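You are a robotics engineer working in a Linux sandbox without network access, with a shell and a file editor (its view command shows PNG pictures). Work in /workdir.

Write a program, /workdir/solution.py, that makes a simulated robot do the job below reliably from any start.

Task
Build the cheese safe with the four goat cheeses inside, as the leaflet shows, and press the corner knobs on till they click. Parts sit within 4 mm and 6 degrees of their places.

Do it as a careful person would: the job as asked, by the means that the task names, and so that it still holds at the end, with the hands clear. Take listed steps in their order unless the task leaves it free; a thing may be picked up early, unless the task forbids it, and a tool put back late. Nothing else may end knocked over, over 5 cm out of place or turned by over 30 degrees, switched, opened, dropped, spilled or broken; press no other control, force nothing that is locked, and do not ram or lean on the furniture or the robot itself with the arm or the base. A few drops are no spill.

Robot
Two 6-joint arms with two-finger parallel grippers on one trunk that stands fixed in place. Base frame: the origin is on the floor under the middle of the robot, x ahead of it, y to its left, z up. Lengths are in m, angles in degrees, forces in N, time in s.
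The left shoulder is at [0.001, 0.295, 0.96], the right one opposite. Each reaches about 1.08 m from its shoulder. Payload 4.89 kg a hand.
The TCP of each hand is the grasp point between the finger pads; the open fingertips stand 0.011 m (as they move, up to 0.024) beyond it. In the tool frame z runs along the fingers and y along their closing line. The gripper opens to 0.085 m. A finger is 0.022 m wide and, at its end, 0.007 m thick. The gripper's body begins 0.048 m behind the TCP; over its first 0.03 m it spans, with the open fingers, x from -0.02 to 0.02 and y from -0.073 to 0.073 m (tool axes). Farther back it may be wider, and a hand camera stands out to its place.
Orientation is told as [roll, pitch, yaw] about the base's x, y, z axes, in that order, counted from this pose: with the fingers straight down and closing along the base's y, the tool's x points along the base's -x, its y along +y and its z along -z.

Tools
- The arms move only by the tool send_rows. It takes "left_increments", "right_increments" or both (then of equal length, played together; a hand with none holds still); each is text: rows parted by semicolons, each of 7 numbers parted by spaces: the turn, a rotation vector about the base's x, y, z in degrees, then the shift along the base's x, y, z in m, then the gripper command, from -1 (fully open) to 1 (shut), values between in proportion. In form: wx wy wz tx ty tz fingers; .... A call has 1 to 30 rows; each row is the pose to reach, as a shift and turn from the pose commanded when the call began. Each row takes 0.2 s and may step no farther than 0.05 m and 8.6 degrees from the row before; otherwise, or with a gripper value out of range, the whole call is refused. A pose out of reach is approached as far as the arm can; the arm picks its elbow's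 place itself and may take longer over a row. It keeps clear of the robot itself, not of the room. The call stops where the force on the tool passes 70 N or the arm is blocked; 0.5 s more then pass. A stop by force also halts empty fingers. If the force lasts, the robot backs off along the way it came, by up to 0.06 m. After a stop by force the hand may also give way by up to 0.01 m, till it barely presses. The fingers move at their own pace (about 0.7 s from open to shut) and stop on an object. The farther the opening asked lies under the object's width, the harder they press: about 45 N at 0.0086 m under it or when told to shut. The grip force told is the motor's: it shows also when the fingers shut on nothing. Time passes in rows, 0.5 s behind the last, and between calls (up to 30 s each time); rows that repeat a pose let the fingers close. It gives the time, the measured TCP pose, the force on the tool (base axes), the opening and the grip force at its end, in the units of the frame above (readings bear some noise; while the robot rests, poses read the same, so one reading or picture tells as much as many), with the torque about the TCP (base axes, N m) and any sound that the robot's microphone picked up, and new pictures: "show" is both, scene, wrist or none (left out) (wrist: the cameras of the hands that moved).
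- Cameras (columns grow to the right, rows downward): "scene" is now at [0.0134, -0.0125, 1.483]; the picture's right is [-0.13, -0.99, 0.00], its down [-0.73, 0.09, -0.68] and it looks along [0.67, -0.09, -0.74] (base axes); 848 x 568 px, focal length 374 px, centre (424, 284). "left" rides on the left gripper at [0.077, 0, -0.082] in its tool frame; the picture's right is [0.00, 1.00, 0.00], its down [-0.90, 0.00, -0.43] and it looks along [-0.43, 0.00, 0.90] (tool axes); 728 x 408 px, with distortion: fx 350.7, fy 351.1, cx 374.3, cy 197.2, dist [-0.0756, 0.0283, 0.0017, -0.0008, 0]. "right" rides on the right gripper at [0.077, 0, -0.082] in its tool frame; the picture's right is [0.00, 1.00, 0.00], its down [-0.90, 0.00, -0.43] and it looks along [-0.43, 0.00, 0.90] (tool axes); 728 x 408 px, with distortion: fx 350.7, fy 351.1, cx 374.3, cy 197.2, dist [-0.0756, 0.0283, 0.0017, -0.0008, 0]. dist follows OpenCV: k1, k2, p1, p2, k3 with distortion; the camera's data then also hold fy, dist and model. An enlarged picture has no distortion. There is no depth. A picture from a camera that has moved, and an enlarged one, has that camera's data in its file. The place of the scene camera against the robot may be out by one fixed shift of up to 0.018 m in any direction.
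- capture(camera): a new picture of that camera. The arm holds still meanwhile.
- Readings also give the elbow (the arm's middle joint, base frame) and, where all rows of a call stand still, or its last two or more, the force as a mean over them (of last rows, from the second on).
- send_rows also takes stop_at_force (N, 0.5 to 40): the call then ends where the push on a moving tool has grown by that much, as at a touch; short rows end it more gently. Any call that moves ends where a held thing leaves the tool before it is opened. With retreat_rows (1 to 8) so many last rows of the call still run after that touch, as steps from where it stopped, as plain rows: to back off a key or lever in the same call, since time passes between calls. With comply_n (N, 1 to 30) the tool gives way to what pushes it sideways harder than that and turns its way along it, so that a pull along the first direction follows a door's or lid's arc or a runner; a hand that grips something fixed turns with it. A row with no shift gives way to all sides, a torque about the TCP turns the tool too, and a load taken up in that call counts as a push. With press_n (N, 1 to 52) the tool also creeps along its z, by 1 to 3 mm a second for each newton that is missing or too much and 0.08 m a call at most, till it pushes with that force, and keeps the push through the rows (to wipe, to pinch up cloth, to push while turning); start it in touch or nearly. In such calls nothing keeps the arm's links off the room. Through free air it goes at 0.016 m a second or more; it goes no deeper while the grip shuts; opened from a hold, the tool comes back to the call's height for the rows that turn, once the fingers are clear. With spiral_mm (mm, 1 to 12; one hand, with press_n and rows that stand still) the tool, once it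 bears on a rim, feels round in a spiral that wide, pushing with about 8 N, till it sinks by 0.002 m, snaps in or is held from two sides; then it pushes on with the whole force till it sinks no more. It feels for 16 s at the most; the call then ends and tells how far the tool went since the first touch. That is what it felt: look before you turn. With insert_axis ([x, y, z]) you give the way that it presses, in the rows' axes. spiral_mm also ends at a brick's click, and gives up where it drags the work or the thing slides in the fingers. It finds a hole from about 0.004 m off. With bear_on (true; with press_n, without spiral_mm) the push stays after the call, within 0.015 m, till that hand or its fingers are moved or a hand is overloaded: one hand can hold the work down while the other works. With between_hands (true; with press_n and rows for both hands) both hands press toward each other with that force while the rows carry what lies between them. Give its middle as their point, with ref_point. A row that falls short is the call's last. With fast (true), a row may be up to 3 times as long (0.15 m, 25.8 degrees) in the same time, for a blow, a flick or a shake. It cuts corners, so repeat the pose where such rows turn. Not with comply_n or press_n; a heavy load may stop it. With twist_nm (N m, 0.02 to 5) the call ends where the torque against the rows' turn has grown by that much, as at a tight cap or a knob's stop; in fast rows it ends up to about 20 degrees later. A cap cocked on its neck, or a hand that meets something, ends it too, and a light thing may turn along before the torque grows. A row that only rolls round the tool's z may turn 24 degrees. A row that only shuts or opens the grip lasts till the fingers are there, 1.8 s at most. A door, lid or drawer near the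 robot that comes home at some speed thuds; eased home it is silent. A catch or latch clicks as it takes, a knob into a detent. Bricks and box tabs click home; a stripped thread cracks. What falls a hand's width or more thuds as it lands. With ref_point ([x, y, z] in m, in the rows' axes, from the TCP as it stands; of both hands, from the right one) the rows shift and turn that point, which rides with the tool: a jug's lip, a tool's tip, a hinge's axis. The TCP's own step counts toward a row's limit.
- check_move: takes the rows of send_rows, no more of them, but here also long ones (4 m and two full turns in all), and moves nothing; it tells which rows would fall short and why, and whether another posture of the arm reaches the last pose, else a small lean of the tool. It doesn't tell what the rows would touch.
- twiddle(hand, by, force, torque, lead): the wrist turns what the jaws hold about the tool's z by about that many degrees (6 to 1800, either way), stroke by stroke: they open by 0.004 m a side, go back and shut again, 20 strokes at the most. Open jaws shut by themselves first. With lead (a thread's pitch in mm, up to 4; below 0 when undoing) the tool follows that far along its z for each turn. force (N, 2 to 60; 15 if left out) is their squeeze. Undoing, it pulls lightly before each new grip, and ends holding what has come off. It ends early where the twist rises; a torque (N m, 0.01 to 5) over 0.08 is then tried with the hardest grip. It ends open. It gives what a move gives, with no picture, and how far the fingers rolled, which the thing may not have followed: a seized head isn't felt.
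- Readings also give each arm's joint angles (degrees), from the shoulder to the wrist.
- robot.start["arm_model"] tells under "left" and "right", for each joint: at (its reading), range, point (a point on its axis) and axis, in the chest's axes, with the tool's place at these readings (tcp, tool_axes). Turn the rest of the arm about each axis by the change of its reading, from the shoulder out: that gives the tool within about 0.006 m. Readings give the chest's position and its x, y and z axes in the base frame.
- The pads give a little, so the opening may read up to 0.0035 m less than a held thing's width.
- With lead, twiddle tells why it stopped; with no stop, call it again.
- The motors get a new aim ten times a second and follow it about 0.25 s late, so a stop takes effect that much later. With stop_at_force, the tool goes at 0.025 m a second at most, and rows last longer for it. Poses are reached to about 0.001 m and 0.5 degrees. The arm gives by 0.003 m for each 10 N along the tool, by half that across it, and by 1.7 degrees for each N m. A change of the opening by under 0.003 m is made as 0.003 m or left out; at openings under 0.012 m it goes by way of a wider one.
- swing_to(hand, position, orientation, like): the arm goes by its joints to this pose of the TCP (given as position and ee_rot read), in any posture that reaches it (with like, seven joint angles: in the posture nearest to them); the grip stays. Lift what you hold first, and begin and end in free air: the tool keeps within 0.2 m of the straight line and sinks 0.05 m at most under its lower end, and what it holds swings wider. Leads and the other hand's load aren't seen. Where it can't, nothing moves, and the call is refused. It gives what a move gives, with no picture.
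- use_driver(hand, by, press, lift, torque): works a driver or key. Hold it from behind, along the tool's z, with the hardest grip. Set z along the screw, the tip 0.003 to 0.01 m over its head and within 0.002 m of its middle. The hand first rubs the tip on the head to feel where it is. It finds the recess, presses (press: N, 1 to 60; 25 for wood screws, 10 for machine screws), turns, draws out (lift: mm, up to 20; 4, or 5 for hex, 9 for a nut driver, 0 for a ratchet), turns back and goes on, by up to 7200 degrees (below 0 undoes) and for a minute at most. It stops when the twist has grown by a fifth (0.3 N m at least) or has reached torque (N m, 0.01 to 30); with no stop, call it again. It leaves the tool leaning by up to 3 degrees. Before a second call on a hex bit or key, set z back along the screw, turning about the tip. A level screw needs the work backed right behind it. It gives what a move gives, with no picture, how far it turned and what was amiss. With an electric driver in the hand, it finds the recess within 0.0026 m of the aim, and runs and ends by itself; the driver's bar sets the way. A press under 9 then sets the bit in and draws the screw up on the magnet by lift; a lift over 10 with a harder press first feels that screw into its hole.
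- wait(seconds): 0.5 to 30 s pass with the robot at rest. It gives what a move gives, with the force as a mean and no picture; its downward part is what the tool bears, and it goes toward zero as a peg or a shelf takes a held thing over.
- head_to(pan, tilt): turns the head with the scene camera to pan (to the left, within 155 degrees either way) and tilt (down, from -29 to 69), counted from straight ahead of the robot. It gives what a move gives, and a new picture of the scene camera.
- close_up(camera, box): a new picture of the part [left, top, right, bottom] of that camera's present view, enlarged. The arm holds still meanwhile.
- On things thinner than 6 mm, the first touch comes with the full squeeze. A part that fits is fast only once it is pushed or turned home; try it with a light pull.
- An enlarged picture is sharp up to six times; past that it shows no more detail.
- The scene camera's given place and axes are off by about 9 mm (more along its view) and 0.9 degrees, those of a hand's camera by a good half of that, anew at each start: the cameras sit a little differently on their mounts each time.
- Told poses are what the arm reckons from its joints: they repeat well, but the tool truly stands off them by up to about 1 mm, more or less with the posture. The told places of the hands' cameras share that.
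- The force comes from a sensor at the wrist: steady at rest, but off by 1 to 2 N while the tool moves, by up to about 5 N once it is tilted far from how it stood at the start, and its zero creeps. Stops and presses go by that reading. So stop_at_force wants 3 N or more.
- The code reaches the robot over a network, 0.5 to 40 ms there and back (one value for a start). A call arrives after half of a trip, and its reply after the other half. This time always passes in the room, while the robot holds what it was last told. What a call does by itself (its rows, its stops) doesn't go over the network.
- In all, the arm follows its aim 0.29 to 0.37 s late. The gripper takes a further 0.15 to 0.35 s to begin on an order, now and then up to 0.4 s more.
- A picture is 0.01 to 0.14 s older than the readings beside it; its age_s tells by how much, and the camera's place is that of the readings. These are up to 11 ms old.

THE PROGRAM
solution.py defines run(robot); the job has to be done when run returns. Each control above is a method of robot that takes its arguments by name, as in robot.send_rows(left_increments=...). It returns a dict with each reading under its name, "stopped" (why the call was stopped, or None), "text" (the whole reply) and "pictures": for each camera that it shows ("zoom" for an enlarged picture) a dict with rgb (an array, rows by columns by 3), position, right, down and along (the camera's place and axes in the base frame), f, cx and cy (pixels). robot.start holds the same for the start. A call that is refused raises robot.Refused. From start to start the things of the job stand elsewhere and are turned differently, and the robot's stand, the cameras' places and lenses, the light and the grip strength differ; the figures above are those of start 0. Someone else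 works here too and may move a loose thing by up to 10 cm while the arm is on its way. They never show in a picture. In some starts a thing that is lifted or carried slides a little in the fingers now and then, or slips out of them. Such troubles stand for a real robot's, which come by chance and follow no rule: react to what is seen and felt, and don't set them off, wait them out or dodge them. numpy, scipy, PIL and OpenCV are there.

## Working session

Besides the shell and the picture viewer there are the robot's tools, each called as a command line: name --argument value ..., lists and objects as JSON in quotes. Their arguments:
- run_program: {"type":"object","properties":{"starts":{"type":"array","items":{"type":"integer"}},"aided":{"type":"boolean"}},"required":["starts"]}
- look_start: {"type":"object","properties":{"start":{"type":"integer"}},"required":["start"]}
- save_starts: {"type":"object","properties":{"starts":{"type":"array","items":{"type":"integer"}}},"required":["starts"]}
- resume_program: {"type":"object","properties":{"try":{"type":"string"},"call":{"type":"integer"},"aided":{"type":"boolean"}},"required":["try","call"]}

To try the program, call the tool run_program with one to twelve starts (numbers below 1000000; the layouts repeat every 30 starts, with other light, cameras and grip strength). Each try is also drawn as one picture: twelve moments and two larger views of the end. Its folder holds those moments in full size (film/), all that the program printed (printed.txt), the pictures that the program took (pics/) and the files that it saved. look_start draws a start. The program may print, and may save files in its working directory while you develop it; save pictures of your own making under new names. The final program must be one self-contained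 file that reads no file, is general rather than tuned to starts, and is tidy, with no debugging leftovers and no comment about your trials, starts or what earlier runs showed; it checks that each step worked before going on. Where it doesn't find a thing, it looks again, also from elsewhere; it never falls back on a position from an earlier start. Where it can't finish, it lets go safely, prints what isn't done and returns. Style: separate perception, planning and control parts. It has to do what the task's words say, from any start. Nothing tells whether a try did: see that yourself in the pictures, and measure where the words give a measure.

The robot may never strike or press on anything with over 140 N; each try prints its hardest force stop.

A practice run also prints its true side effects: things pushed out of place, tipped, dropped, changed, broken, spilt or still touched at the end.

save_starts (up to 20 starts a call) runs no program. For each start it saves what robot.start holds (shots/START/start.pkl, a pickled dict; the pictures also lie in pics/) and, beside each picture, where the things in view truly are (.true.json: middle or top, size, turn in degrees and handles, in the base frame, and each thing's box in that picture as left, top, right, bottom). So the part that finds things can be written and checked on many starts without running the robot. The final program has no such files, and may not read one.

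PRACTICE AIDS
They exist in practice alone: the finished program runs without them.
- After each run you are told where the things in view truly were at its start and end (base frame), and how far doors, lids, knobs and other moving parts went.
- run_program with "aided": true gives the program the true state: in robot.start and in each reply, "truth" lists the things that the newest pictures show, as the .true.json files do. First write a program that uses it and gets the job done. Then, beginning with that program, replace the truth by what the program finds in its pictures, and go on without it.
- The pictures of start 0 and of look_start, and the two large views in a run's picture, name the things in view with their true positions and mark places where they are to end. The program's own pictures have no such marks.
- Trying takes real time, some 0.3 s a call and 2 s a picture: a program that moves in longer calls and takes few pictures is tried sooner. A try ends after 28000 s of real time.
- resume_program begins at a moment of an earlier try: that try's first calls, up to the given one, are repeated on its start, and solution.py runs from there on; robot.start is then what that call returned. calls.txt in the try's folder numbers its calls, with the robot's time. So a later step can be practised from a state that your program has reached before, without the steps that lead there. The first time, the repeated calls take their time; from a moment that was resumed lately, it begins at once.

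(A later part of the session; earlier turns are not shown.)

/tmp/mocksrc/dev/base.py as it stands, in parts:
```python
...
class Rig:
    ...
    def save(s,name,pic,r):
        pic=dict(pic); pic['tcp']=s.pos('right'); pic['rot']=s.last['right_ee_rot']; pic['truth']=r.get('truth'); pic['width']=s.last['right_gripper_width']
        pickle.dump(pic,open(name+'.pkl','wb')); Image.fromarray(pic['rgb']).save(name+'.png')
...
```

View /workdir/view/ends035.png

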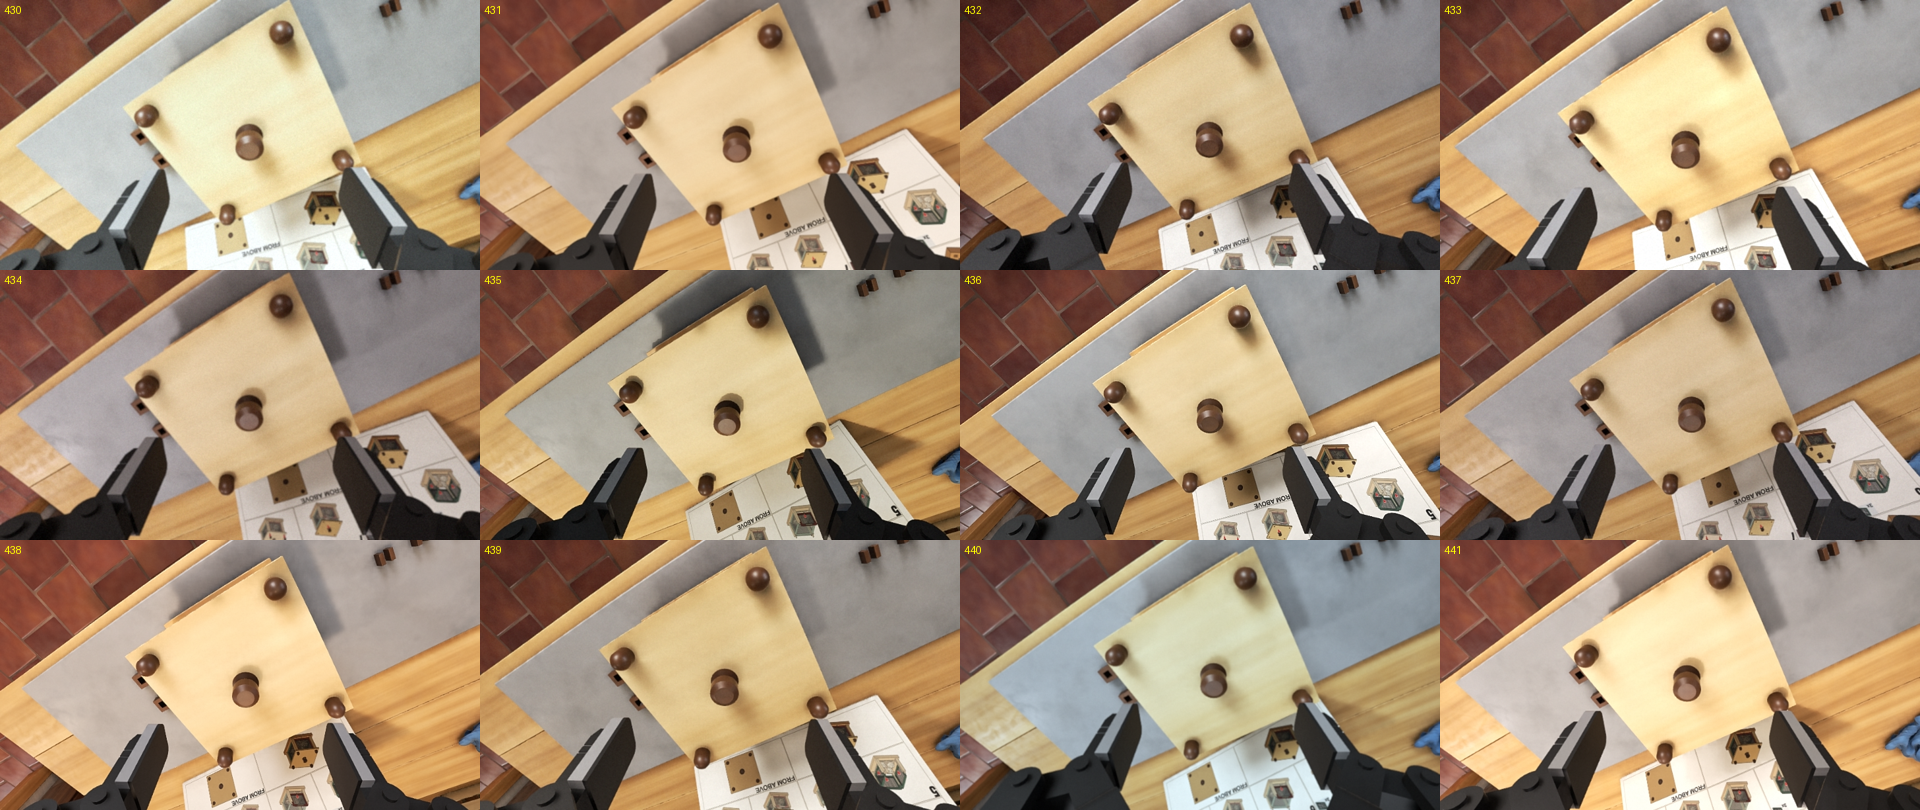

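```bash
cd /workdir; python - <<'E'
from PIL import Image, ImageDraw
import glob,os
fs=sorted(glob.glob('runs/035_start433/pics/*right.png'))
fs=[f for f in fs if 215<=int(os.path.basename(f)[:3])<=312]
print(len(fs))
W=Image.new('RGB',(6*330,7*186))
for k,f in enumerate(fs[:42]):
    im=Image.open(f).convert('RGB').resize((330,186)); ImageDraw.Draw(im).text((4,4),os.path.basename(f)[:3],fill=(255,0,255))
    W.paste(im,(k%6*330,k//6*186))
W.save('view/s433a.png')
E
sed -n 1,400p src/36_stray.py
```

```text
42

class Palette:
    """The tones in which each sort of thing shows, learnt from views of known scenery.

    Scenery is a list of (sort, shape, pose); what lies outside it is of the sort None.
    """

    LOW, PITCH, BINS = (2.4, -0.7, -1.3), (0.1, 0.04, 0.04), (34, 55, 50)

    def __init__(self, views, scenery):
        counts = collections.defaultdict(lambda: np.zeros(self.BINS, np.float32))
        for view in views:
            cells = self.cells(view)
            for sort, mask in self.masks(view, scenery)[0].items():
                inside = cv2.erode(mask, np.ones((3, 3))) * view.uncovered > 0
                np.add.at(counts[sort].reshape(-1), cells[inside], 1)
        self.chances = {sort: ndimage.gaussian_filter(count, (2, 1, 1)).ravel() / max(count.sum(), 1)
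                        for sort, count in counts.items()}

    def cells(self, view):
        indices = np.moveaxis((view.tones - self.LOW) / self.PITCH, -1, 0).astype(int)
        return np.ravel_multi_index(indices, self.BINS, mode="clip")

    @staticmethod
    def masks(view, scenery):
        """Where the view shows each sort of thing, and how far ahead."""
        things, depths = view.render([body for _, *body in scenery])
        sorts = [sort for sort, *_ in scenery] + [None]
        return {sort: np.array([other == sort for other in sorts], np.uint8)[things] for sort in set(sorts)}, depths

    def evidence(self, kind, view, scenery):
        """For each pixel, from -1 to 1, how much better a part of this kind explains it than the scenery does."""
        cells, (masks, depths) = self.cells(view), self.masks(view, scenery)
        expected = np.max([self.chances[sort][cells] * cv2.dilate(mask, np.ones((5, 5)))
                           for sort, mask in masks.items() if sort in self.chances], axis=0)
        odds = (self.chances[kind][cells] + 1e-5) / (expected + 1e-5)
        return np.tanh(np.log(odds) / 2) * view.uncovered, depths * view.uncovered.clip(1e-6)


class Volume:
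    """For each cell of the room over an area, how much the views speak for a stray part of a kind there."""

    def __init__(self, kind, views, scenery, palette, area, heights):
        self.kind, self.pitch = kind, area.pitch
        self.origin = area.pose @ shift((area.xs[0], area.ys[0], heights[0]))
        layers = np.arange(*heights, area.pitch)
        total = np.zeros((len(layers), *area.grid().shape[:2]), np.float32)
        count = np.ones_like(total)
        for view in views:
            maps = np.float32(np.dstack(palette.evidence(kind, view, scenery)).clip(max=9))
            for index, height in enumerate(layers):
                grid = area.grid(height)
                evidence, depth = np.moveaxis(view.sample(maps, grid), -1, 0)
                shown = (grid - view.pose[:3, 3]) @ view.pose[:3, 2] < depth * (depth > 0.01)
                total[index] += shown * np.where(evidence < 0, 1.5 * evidence, evidence)
                count[index] += shown
        self.cells = (total / count).T

    def scores(self, cells, rotations, middles):
        """The mean of the cells that the part fills in each pose, given in the volume's own frame."""
        points = rotations.as_matrix() @ (self.kind.shape.core - self.kind.shape.centre).T + middles[..., None]
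        indices = np.moveaxis(points / self.pitch + 0.5, 1, 0).astype(int)
        inside = ((indices >= 0) & (indices < np.reshape(cells.shape, (3, 1, 1)))).all(axis=0)
        return np.where(inside, cells.ravel()[np.ravel_multi_index(indices, cells.shape, mode="clip")], -1).mean(axis=1)

    def guesses(self, count):
        """Up to count rough poses in which the part fills the best cells, each at another place, the best first."""
        shape, generator = self.kind.shape, np.random.default_rng(0)
        sharp = ndimage.gaussian_filter(self.cells, 0.6)
        blurred = ndimage.gaussian_filter(ndimage.maximum_filter(sharp, 3), 1)
        seeds = np.argwhere(sharp > max(0.12, 0.4 * sharp.max())) * self.pitch
        if not len(seeds):
            return []
        rotations = Rotation.random(60000, generator)
        middles = (generator.choice(seeds, len(rotations))
                   - rotations.apply(generator.choice(shape.core, len(rotations)) - shape.centre))
        best = np.argsort(-self.scores(blurred, rotations, middles))[:400]
        rotations, middles = rotations[best], middles[best]
        for cells, stride in ((blurred, 0.008), (blurred, 0.004), (sharp, 0.003), (sharp, 0.0015)):
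            scores = self.scores(cells, rotations, middles)
            for _ in range(50):
                nudges = generator.normal(0, stride, (2, *middles.shape))
                nudges *= generator.random(nudges.shape) < 0.5
                turned, moved = rotations * Rotation.from_rotvec(nudges[0] / shape.radius), middles + nudges[1]
                new = self.scores(cells, turned, moved)
                better = new > scores
                rotations[better], middles[better], scores[better] = turned[better], moved[better], new[better]
        chosen = []
        for index in np.argsort(-scores):
            if scores[index] > 0.08 and all(np.linalg.norm(middles[index] - middles[other]) > 0.02 for other in chosen):
                chosen.append(index)
        note("guesses", self.kind.name, scores[chosen[:count]])
        return [self.origin @ frame(rotations[index].as_matrix(), middles[index]) @ shift(-shape.centre)
                for index in chosen[:count]]


def settled(kind, pose, earlier):
    """Of the poses in which a part lies alike, that nearest to an earlier one.

    A round part gets its y level, and is quite upright if it is nearly so. A cheese may lie on either face.
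    """
    if kind.symmetry:
        alike = [pose @ turn(angle * Z) for angle in range(0, 360, kind.symmetry)]
        return min(alike, key=lambda option: turn_between(option, earlier))
    if kind is CHEESE and tilt_of(pose) > 90:
        pose = pose @ about(kind.shape.centre, 180 * X)
    tilt = tilt_of(pose) * (tilt_of(pose) * kind.shape.radius > 0.17)
    heading = np.degrees(np.arctan2(pose[1, 2], pose[0, 2])) * (tilt > 0)
    return shift(kind.shape.middle(pose)) @ turn(heading * Z) @ turn(tilt * Y) @ shift(-kind.shape.centre)


def measure_freely(kind, guess, views, others, doubt):
    """The fit of a part that may lie any way up, about that far from the guess."""
    swing = np.degrees(doubt / kind.shape.radius)
    reaches = [reach for reach in (0.008, 0.005, 0.003, 0.0015, 0.001) if reach <= 2 * doubt]
    return fit_shape(kind.shape, guess, views, (doubt, doubt, doubt, swing, swing, swing if kind.symmetry else 0),
                     others, axes=guess @ shift(kind.shape.centre), reaches=reaches)


def landed(kind, pose, supports):
    """The pose raised or lowered a little, so that the part rests on one of the bodies."""
    poses = [raised(pose, height) for height in np.arange(-0.024, 0.04, 0.002)]
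    return next((pose for pose in poses if not overlaps(kind, pose, supports, 0.001)), pose)


def measure_stray(kind, guess, views, others, ground, origin):
    """Fits a fallen part in each way that it may be turned.

    Of equal fits, that wins which is more upright, or has its foot nearer the origin that it fell from.
    The way that a post's grooves face is told by how much of its outline shows as edges.
    """

    def merit(fit):
        habit = -0.2 * distance(fit.pose, origin) if kind.stand else 0.03 * fit.pose[2, 2]
        sunk = overlaps(kind, fit.pose, [ground, *others], 0.004)
        return fit.quality + habit - 0.2 * sunk + 0.1 * (kind is FRONT and label_evidence(fit.pose, views, others))

    upright = shift(kind.shape.middle(guess)) @ turn(yaw_of(guess) * Z) @ shift(-kind.shape.centre)
    starts = [guess, landed(kind, upright, [ground, *others])]
    best = max((measure_freely(kind, start, views, others, 0.004) for start in starts), key=merit)
    for _ in range(3):
        starts = [*(about(kind.shape.centre, flip) for flip in kind.flips), *map(shift, kind.echoes)]
        rival = max((measure_freely(kind, best.pose @ start, views, others, 0.003) for start in starts),
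                    key=merit, default=best)
        if merit(rival) <= merit(best):
            break
        best = rival
    if kind is not POST:
        return best
    facings = [measure_freely(kind, best.pose @ turn(angle * Z), views, others, 0.001) for angle in (0, 90, 180, 270)]
    note("post facings", [round(fit.evidence) for fit in facings], [round(turn_between(fit.pose, guess)) for fit in facings])
    return max(facings, key=lambda fit: fit.evidence + 20 * (turn_between(fit.pose, guess) < 45))
```

View /workdir/view/s433a.png

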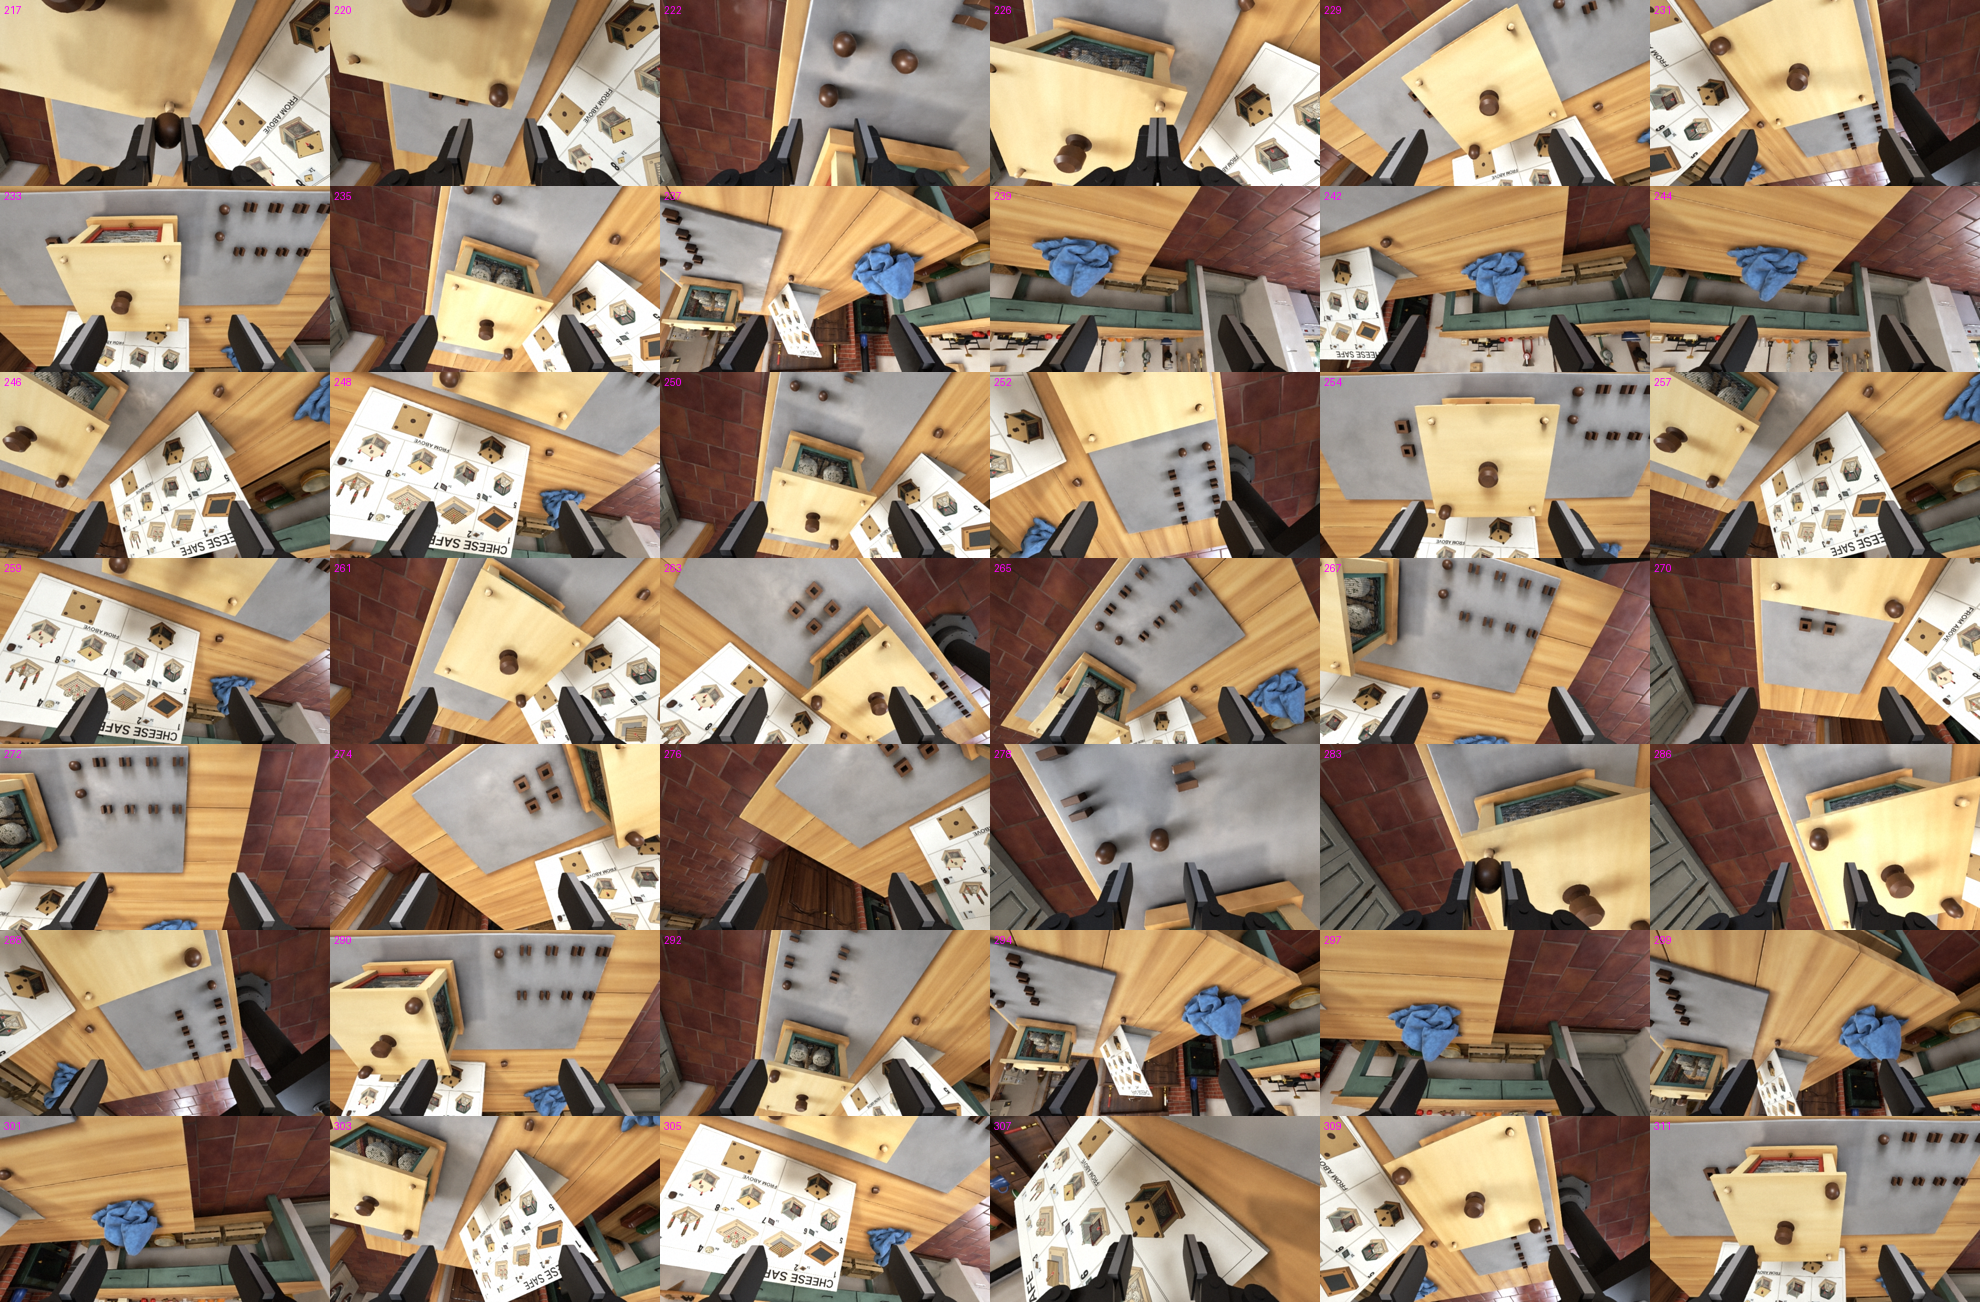

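```bash
cd /workdir; cat src/38_world.py
```

```text
@dataclass(eq=False)
class Part:
    kind: Kind
    pose: np.ndarray
    views: tuple = ()  # once it has fallen: the views that show how it lies

    @property
    def middle(self):
        return self.kind.shape.middle(self.pose)


@functools.lru_cache(maxsize=None)
def skeleton(posts, roofed):
    """The floor with the posts in the given slots, and perhaps the roof: what the safe is measured by."""
    pieces = [POST.shape.moved(POST.slots[slot]) for slot in posts]
    return sum(pieces + [ROOF.shape.moved(ROOF.slots[0])] * roofed, FLOOR.shape)


class World:
    """What is known of the table: the board, the safe so far, and the parts that are still loose."""

    BOARD_THICKNESS = 0.012
    STRAY = 0.12  # how far around its last place a thing is looked for
    BACKDROP = Shape([Solid([(x, y, z) for x in (-0.6, 0.6)
                             for y, z in ((0, 0), (0.05, 0.28), (0.3, 0.28), (0.3, 0))])])

    def __init__(self, board):
        self.set_board(board)
        self.built = []     # (kind, slot) of each part in the safe
        self.proud = set()  # the slots whose knobs may not be pressed home
        self.loose = []
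        self.stands = []    # a Part for each stand, of the kind that it is for
        self.helper = []    # the bodies of the other arm while it holds a part
        self.palette = None
        self.last_seen = board.pose  # the pose of the part that was lost last

    def set_board(self, board):
        """Takes the table as endless."""
        table, slab = block(1.5, 1.5, -0.1, -self.BOARD_THICKNESS), box(board.xs, board.ys, (-0.1, 0))
        self.board, self.floor, self.ground = board, board.pose.copy(), (Shape([table, slab]), board.pose)

    @property
    def leaflet(self):
        """The body that the leaflet stands in: all behind the board, or behind a part that has fallen there."""
        backs = [apply(inverse(self.board.pose) @ part.pose, part.kind.body.corners)[:, 1].max() + 0.01
                 for part in self.loose if part.views]
        return self.BACKDROP, self.board.pose @ shift(max([self.board.ys[1], *backs]) * Y)

    def free_slots(self, kind):
        return [slot for slot in range(len(kind.slots)) if (kind, slot) not in self.built]

    def loose_parts(self, kind):
        return [part for part in self.loose if part.kind is kind]

    def missing(self, kind):
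        return len(self.free_slots(kind)) - len(self.loose_parts(kind))

    def lose(self, part, under=None):
        """Counts a part as missing, since it was at its place or fell from under a pose."""
        self.loose = [other for other in self.loose if other is not part]
        self.last_seen = part.pose if under is None else at_height(under, self.board.pose)

    def unknown(self):
        """The room over the board in which a missing part may stand, as a list of bodies."""
        heights = [kind.height for kind in LEAFLET_STEPS if self.missing(kind)]
        room = self.board.widened(0.1, 0)
        return [(Shape([box(room.xs, room.ys, (0, max(heights)))]), room.pose)] if heights else []

    def skeleton(self):
        return skeleton(tuple(sorted(slot for kind, slot in self.built if kind is POST)), (ROOF, 0) in self.built)

    def contents(self):
        """The bodies in the safe that don't belong to its skeleton."""
        return [(kind.body, self.floor @ kind.slots[slot]) for kind, slot in self.built
                if kind not in (POST, ROOF)]

    def around(self, without=None):
        """The bodies around the safe, save for one part and the stand that it is in."""
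        stands = [stand for stand in self.stands if without is None or not self.stands_in(without, stand)]
        return ([(part.kind.body, part.pose) for part in self.loose if part is not without]
                + [(stand.kind.stand, stand.pose) for stand in stands])

    @staticmethod
    def stands_in(part, stand):
        return part.kind is stand.kind and distance(part.pose, stand.pose) < 0.02 and tilt_of(part.pose) < 10

    def bodies(self, without=None):
        """All bodies on the board, save for a loose part or a (kind, slot) in the safe."""
        built = [(kind.body, self.floor @ kind.slots[slot]) for kind, slot in self.built if (kind, slot) != without]
        return [(FLOOR.body, self.floor), *built, *self.around(without if isinstance(without, Part) else None)]

    def scenery(self):
        """All that the cameras are known to show, as (sort, shape, pose)."""
        board, table = self.board, self.board.widened(0.13, 0.012)
        parts = [Part(FLOOR, self.floor), *self.loose,
                 *(Part(kind, self.floor @ kind.slots[slot]) for kind, slot in self.built)]
        return [("board", Shape([box(board.xs, board.ys, (-self.BOARD_THICKNESS, 0))]), board.pose),
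                ("table", Shape([box(table.xs, table.ys, (-0.03, -self.BOARD_THICKNESS))]), board.pose),
                *(("stand", stand.kind.stand, stand.pose) for stand in self.stands),
                *(("gauze", part.kind.gauze, part.pose) for part in parts if part.kind.gauze),
                *((part.kind, part.kind.shape, part.pose) for part in parts)]

    def align(self, views, *how):
        sights = [(self.skeleton(), self.floor, [*self.contents(), *self.around()]),
                  *((part.kind.shape, part.pose, self.bodies(part)) for part in self.loose)]
        for view in views:
            align(view, sights, *how)

    def find(self, kind, count, views, area, witnesses, without=None):
        others = [(shape, pose) for shape, pose in self.bodies(without) if shape is not kind.stand]
        return find(kind, count, views, area, others, witnesses)

    def search(self, kind, views):
        """Adds the parts of a kind that are still missing and stand on the board."""
        for fit in self.find(kind, self.missing(kind), views, self.board.widened(0.1, 0.05), 2):
            self.loose.append(Part(kind, fit.pose))
            if kind.stand:
                self.stands.append(Part(kind, fit.pose))

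    def suspects(self, kind, views):
        """Where a missing part may lie by these views, the likeliest first."""
        area = self.board.widened(0.16, 0.07, pitch=0.004)
        if kind not in self.palette.chances:
            return [Part(kind, fit.pose) for fit in self.find(kind, 1, views, area, 1)]
        volume = Volume(kind, views, self.scenery(), self.palette, area, (-0.014, 0.22))
        fits = [measure_stray(kind, guess, views[-6:], self.bodies(), self.ground, self.last_seen)
                for guess in volume.guesses(3)]
        note("suspects", fits, kind, self)
        fits.sort(key=lambda fit: -fit.quality)
        return [Part(kind, fit.pose) for fit in fits if fit.quality > 0.45 and self.has_room(kind, fit.pose)]

    def has_room(self, kind, pose, without=None):
        """Whether a part at this pose is neither sunk in something nor the double of a known one."""
        bodies = self.bodies(without)
        doubles = (shape is kind.body and np.linalg.norm(shape.middle(other) - shape.middle(pose)) < 0.01
                   for shape, other in bodies)
        return not any(doubles) and not overlaps(kind, pose, [self.ground, *bodies], 0.006)

    def notice_knocks(self, kind, views):
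        """Follows the parts that a falling one has pushed askew in their stands; of its kind, they may be gone."""
        for part in [part for part in self.loose if part.kind.stand and not part.views]:
            others = self.bodies(part)
            fit = measure_freely(part.kind, part.pose, views, others, 0.003)
            if fit.quality < 0.7:
                askew = (part.pose @ turn(4 * axis) for axis in circle(1, 0, sides=8))
                fit = max([fit, *(measure_freely(part.kind, pose, views, others, 0.003) for pose in askew)],
                          key=lambda fit: fit.quality)
            note("knock", part.kind.name, fit.quality, fit.length, tilt_of(fit.pose))
            if fit.witnesses(150) >= 2 and fit.quality > 0.75 and 2 < tilt_of(fit.pose) < 10:
                part.pose = fit.pose
            elif part.kind is kind and fit.length > 1000 and fit.quality < 0.45:
                self.loose.remove(part)

    def measure_fallen(self, part, views, origin):
        """Fits a fallen part in these views and its earlier ones; returns how many of these bear it out."""
        kind, others = part.kind, [*self.bodies(part), *self.helper]
        part.views = (*(view for view in part.views if view not in views), *views)[-4:]
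        rough = measure_stray(kind, part.pose, part.views, others, self.ground, origin)
        fit = measure_freely(kind, rough.pose, views, others, 0.001)
        note("fallen", part, rough, fit, self)
        part.pose = settled(kind, fit.pose, part.pose)
        return fit.witnesses(40) if fit.convincing and self.has_room(kind, part.pose, part) else 0

    def find_near(self, part, views):
        area = Area(part.pose, (-self.STRAY, self.STRAY), (-self.STRAY, self.STRAY))
        return self.find(part.kind, 1, views, area, 1, part)

    def measure_loose(self, part, view):
        """Fits a loose part anew and tells whether it is there. If it isn't, it counts as missing."""
        found = self.measure_fallen(part, [view], part.pose) if part.views else self.measure_standing(part, view)
        if not found:
            self.lose(part)
        return found

    def measure_standing(self, part, view):
        """Fits a part that stands, also round about in case it was moved, and tells whether it is there.

        One view doesn't tell which way a post faces, so a post is taken only as it was known to stand.
        """
        if part.kind is POST:
            fit = measure(POST, part.pose, [view], self.bodies(part), 0.002)
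        else:
            fit = measure_surely(part.kind, part.pose, [view], self.bodies(part))
            if fit.quality < max(0.8, part.kind.clear):
                fit = max([fit, *self.find_near(part, [view])], key=lambda fit: fit.quality)
        note("loose", part.kind.name, fit, part.pose)
        turned_round = part.kind is FRONT and turn_between(part.pose, fit.pose) > 60
        if not fit.convincing or fit.quality < part.kind.clear or turned_round:
            return False
        part.pose = fit.pose
        return True

    def notice_moves(self, views, without):
        """Follows those other loose parts that the views show elsewhere now; tells whether there were any."""
        moved = False
        for part in self.loose:
            if part is without or part.kind.stand or part.views:
                continue
            fit = measure(part.kind, part.pose, views, self.bodies(part), 0.002)
            if fit.length > 4000 * part.kind.shape.radius and fit.quality < 0.45:
                found = self.find_near(part, views)
                note("gone", part.kind.name, fit.quality, fit.length, [fit.quality for fit in found])
                if found and found[0].quality > 0.75:
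                    part.pose, moved = found[0].pose, True
        return moved

    def read_label(self, views):
        """Turns the loose front panel the way that its label shows; tells whether the views show that."""
        for part in self.loose_parts(FRONT):
            poses = part.pose, part.pose @ turn(180 * Z)
            evidence = [label_evidence(pose, views, self.bodies(part)) for pose in poses]
            note("label", evidence)
            part.pose = poses[np.argmax(evidence)]
            return max(evidence) > 0.05
        return False

    def take_stock(self, kind, floor, views):
        """Checks the slots of a kind against the views. A part that is off its place counts as loose."""
        spread = (0.003, 0.003, 0.0015, 0.5, 0.5, 2 * bool(kind.symmetry))
        for slot, seat in enumerate(kind.slots):
            filled = (kind, slot) in self.built
            if not filled and not self.missing(kind):
                continue
            fit = fit_shape(kind.shape, floor @ seat, views, spread, self.bodies((kind, slot)),
                            reaches=(0.006, 0.003, 0.0015, 0.001))
            note("placed", kind.name, fit, floor @ seat, slot)
            if fit.length < 3000 * kind.shape.radius or 0.4 < fit.quality < 0.7:
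                continue
            rotation, vector = difference(floor @ seat, fit.pose)
            if kind is KNOB and (vector[2] > 0.002 or not filled) and fit.convincing:
                self.proud.add(slot)
                vector[2] = 0
            self.built = [entry for entry in self.built if entry != (kind, slot)]
            if fit.convincing and np.linalg.norm(vector) < 0.003 and np.linalg.norm(rotation) < 4:
                self.built.append((kind, slot))
            elif fit.convincing:
                self.loose.append(Part(kind, levelled(fit.pose)))
            elif filled:
                self.last_seen = floor @ seat

    def measure_safe(self, views, taken_up=None, held=()):
        """Fits the safe, also round about in case it was moved.

        The pose's slight tilt is the wrist's, and holds for these views alone.
        """

        def fitted(guess, doubt, reaches):
            moved = guess @ inverse(self.floor)
            others = [*((shape, moved @ pose) for shape, pose in self.contents()),
                      *self.around(taken_up), *held]
            return fit_shape(self.skeleton(), guess, views, (doubt, doubt, 0.0007, 0.25, 0.25, 250 * doubt), others,
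                             reaches=reaches)

        fit = fitted(self.floor, 0.002, (0.004, 0.002, 0.001))
        if fit.quality < 0.7:
            kind, level = (FLOOR, 0) if self.free_slots(ROOF) else (ROOF, WALL_TOP)
            area = Area(self.floor @ shift(level * Z), (-self.STRAY, self.STRAY), (-self.STRAY, self.STRAY))
            for _, pose in spot(kind, views, area, 5):
                quarter = 90 * (yaw_of(inverse(self.floor) @ pose) > 45)
                found = fitted(pose @ shift(-level * Z) @ turn(-quarter * Z), 0.006, (0.012, 0.006, 0.003, 0.001))
                if found.length > 300 and found.quality > max(fit.quality + 0.1, 0.7):
                    fit = found
        if fit.convincing:
            self.floor = levelled(fit.pose)
            self.floor[2, 3] = self.board.pose[2, 3]
        return fit


def measure_held(kind, grip, tool, views, others):
    """Fits the part in the hand, which may have slid along the pads or turned between them.

    The first view is the hand's own; one from the side tells more of how the part has slid.
    """
    guess, from_side = tool @ inverse(grip), views[1:]
    upward = guess[:3, 2]
    closing = unit(np.cross(upward, np.cross(tool[:3, 1], upward)))
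    pads = frame(np.column_stack([np.cross(closing, upward), closing, upward]),
                 apply(tool, (fingertip(kind.hold.width) - kind.hold.depth) * Z))
    twist = 0.5 if kind.symmetry else 0
    spread = (0.0012, 0.0005, 0.003, 0.25, 2, twist) if from_side else (0.0008, 0.0005, 0.0008, 0.25, 0.6, twist)

    def slid(along, down, swing):
        return pads @ shift((along, 0, -down)) @ turn(swing * Y) @ inverse(pads) @ guess

    def fitted(pose):
        return fit_shape(kind.shape, pose, views, spread, others, axes=pose @ inverse(guess) @ pads,
                         reaches=(0.003, 0.0015, 0.001, 0.0006), slack=0.6 * len(from_side))

    def merit(fit):
        """A part slides down or swings more readily than it slides sideways."""
        sideways = apply(inverse(pads) @ fit.pose @ inverse(guess), pads[:3, 3])[0]
        return fit.quality - min(40 * abs(sideways), 0.12)

    firm = fitted(guess)
    if firm.quality > (0.93 if kind.gauze else 0.87):
        return firm
    slides = [*itertools.product((0,), (0, 0.004, 0.008, 0.012), (-6, -3, 0, 3, 6)),
              *itertools.product((-0.013, -0.008, -0.004, 0.004, 0.008, 0.013), (0, 0.005), (0,))]
    poses = list(itertools.starmap(slid, slides))
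    if from_side:
        swung = [slid(0, 0.008, swing) for swing in np.arange(-60, 61, 1.5)]
        poses.append(snap(kind.shape, swung, from_side, others, (inverse(guess) @ pads)[:3, (0, 2)].T))
    slipped = max(map(fitted, poses), key=merit)
    return slipped if merit(slipped) > merit(firm) + 0.06 else firm
```

```bash
cd /workdir; python - <<'E'
from PIL import Image, ImageDraw
import glob,os
fs=sorted(glob.glob('runs/035_start433/pics/*right.png'))
fs=[f for f in fs if 314<=int(os.path.basename(f)[:3])]
print(len(fs))
W=Image.new('RGB',(7*280,8*157))
for k,f in enumerate(fs[:56]):
    im=Image.open(f).convert('RGB').resize((280,157)); ImageDraw.Draw(im).text((4,4),os.path.basename(f)[:3],fill=(255,0,255))
    W.paste(im,(k%7*280,k//7*157))
W.save('view/s433b.png')
E
cat dev/replay.py; sed -n 1,200p src/20_kit.py | grep -n "KNOB" ; ls runs/035_start433/pics | grep png | head -24 | tr '\n' ' '
```

```text
59
exec(open('/workdir/dev/data.py').read())
_h=open('/workdir/dev/harness.py').read(); exec(_h[:_h.index('class _Recorder')]); _S.verbose=True
class _B: pass
def restore(run,call):
    R,c=records(run); b=_B(); b.arm=_B(); _restore(b,{**c[call],'palette':c[-1]})
    def views(*ns):
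        vs=[recview(R,n,b.arm.mount) for n in ns]; _S.truth=sum([v.truth or [] for v in vs],[]); return vs
    return b,views,R
196:KNOB = describe_knob()
197:LEAFLET_STEPS = (RACK, CHEESE, POST, PANEL, FRONT, ROOF, KNOB)
000_left.png 000_right.png 000_scene.png 002_scene.png 004_right.png 007_right.png 009_right.png 011_right.png 014_right.png 016_right.png 018_right.png 021_right.png 026_right.png 029_right.png 032_right.png 038_right.png 041_right.png 044_right.png 050_right.png 052_right.png 054_right.png 057_right.png 059_right.png 062_right.png 
```

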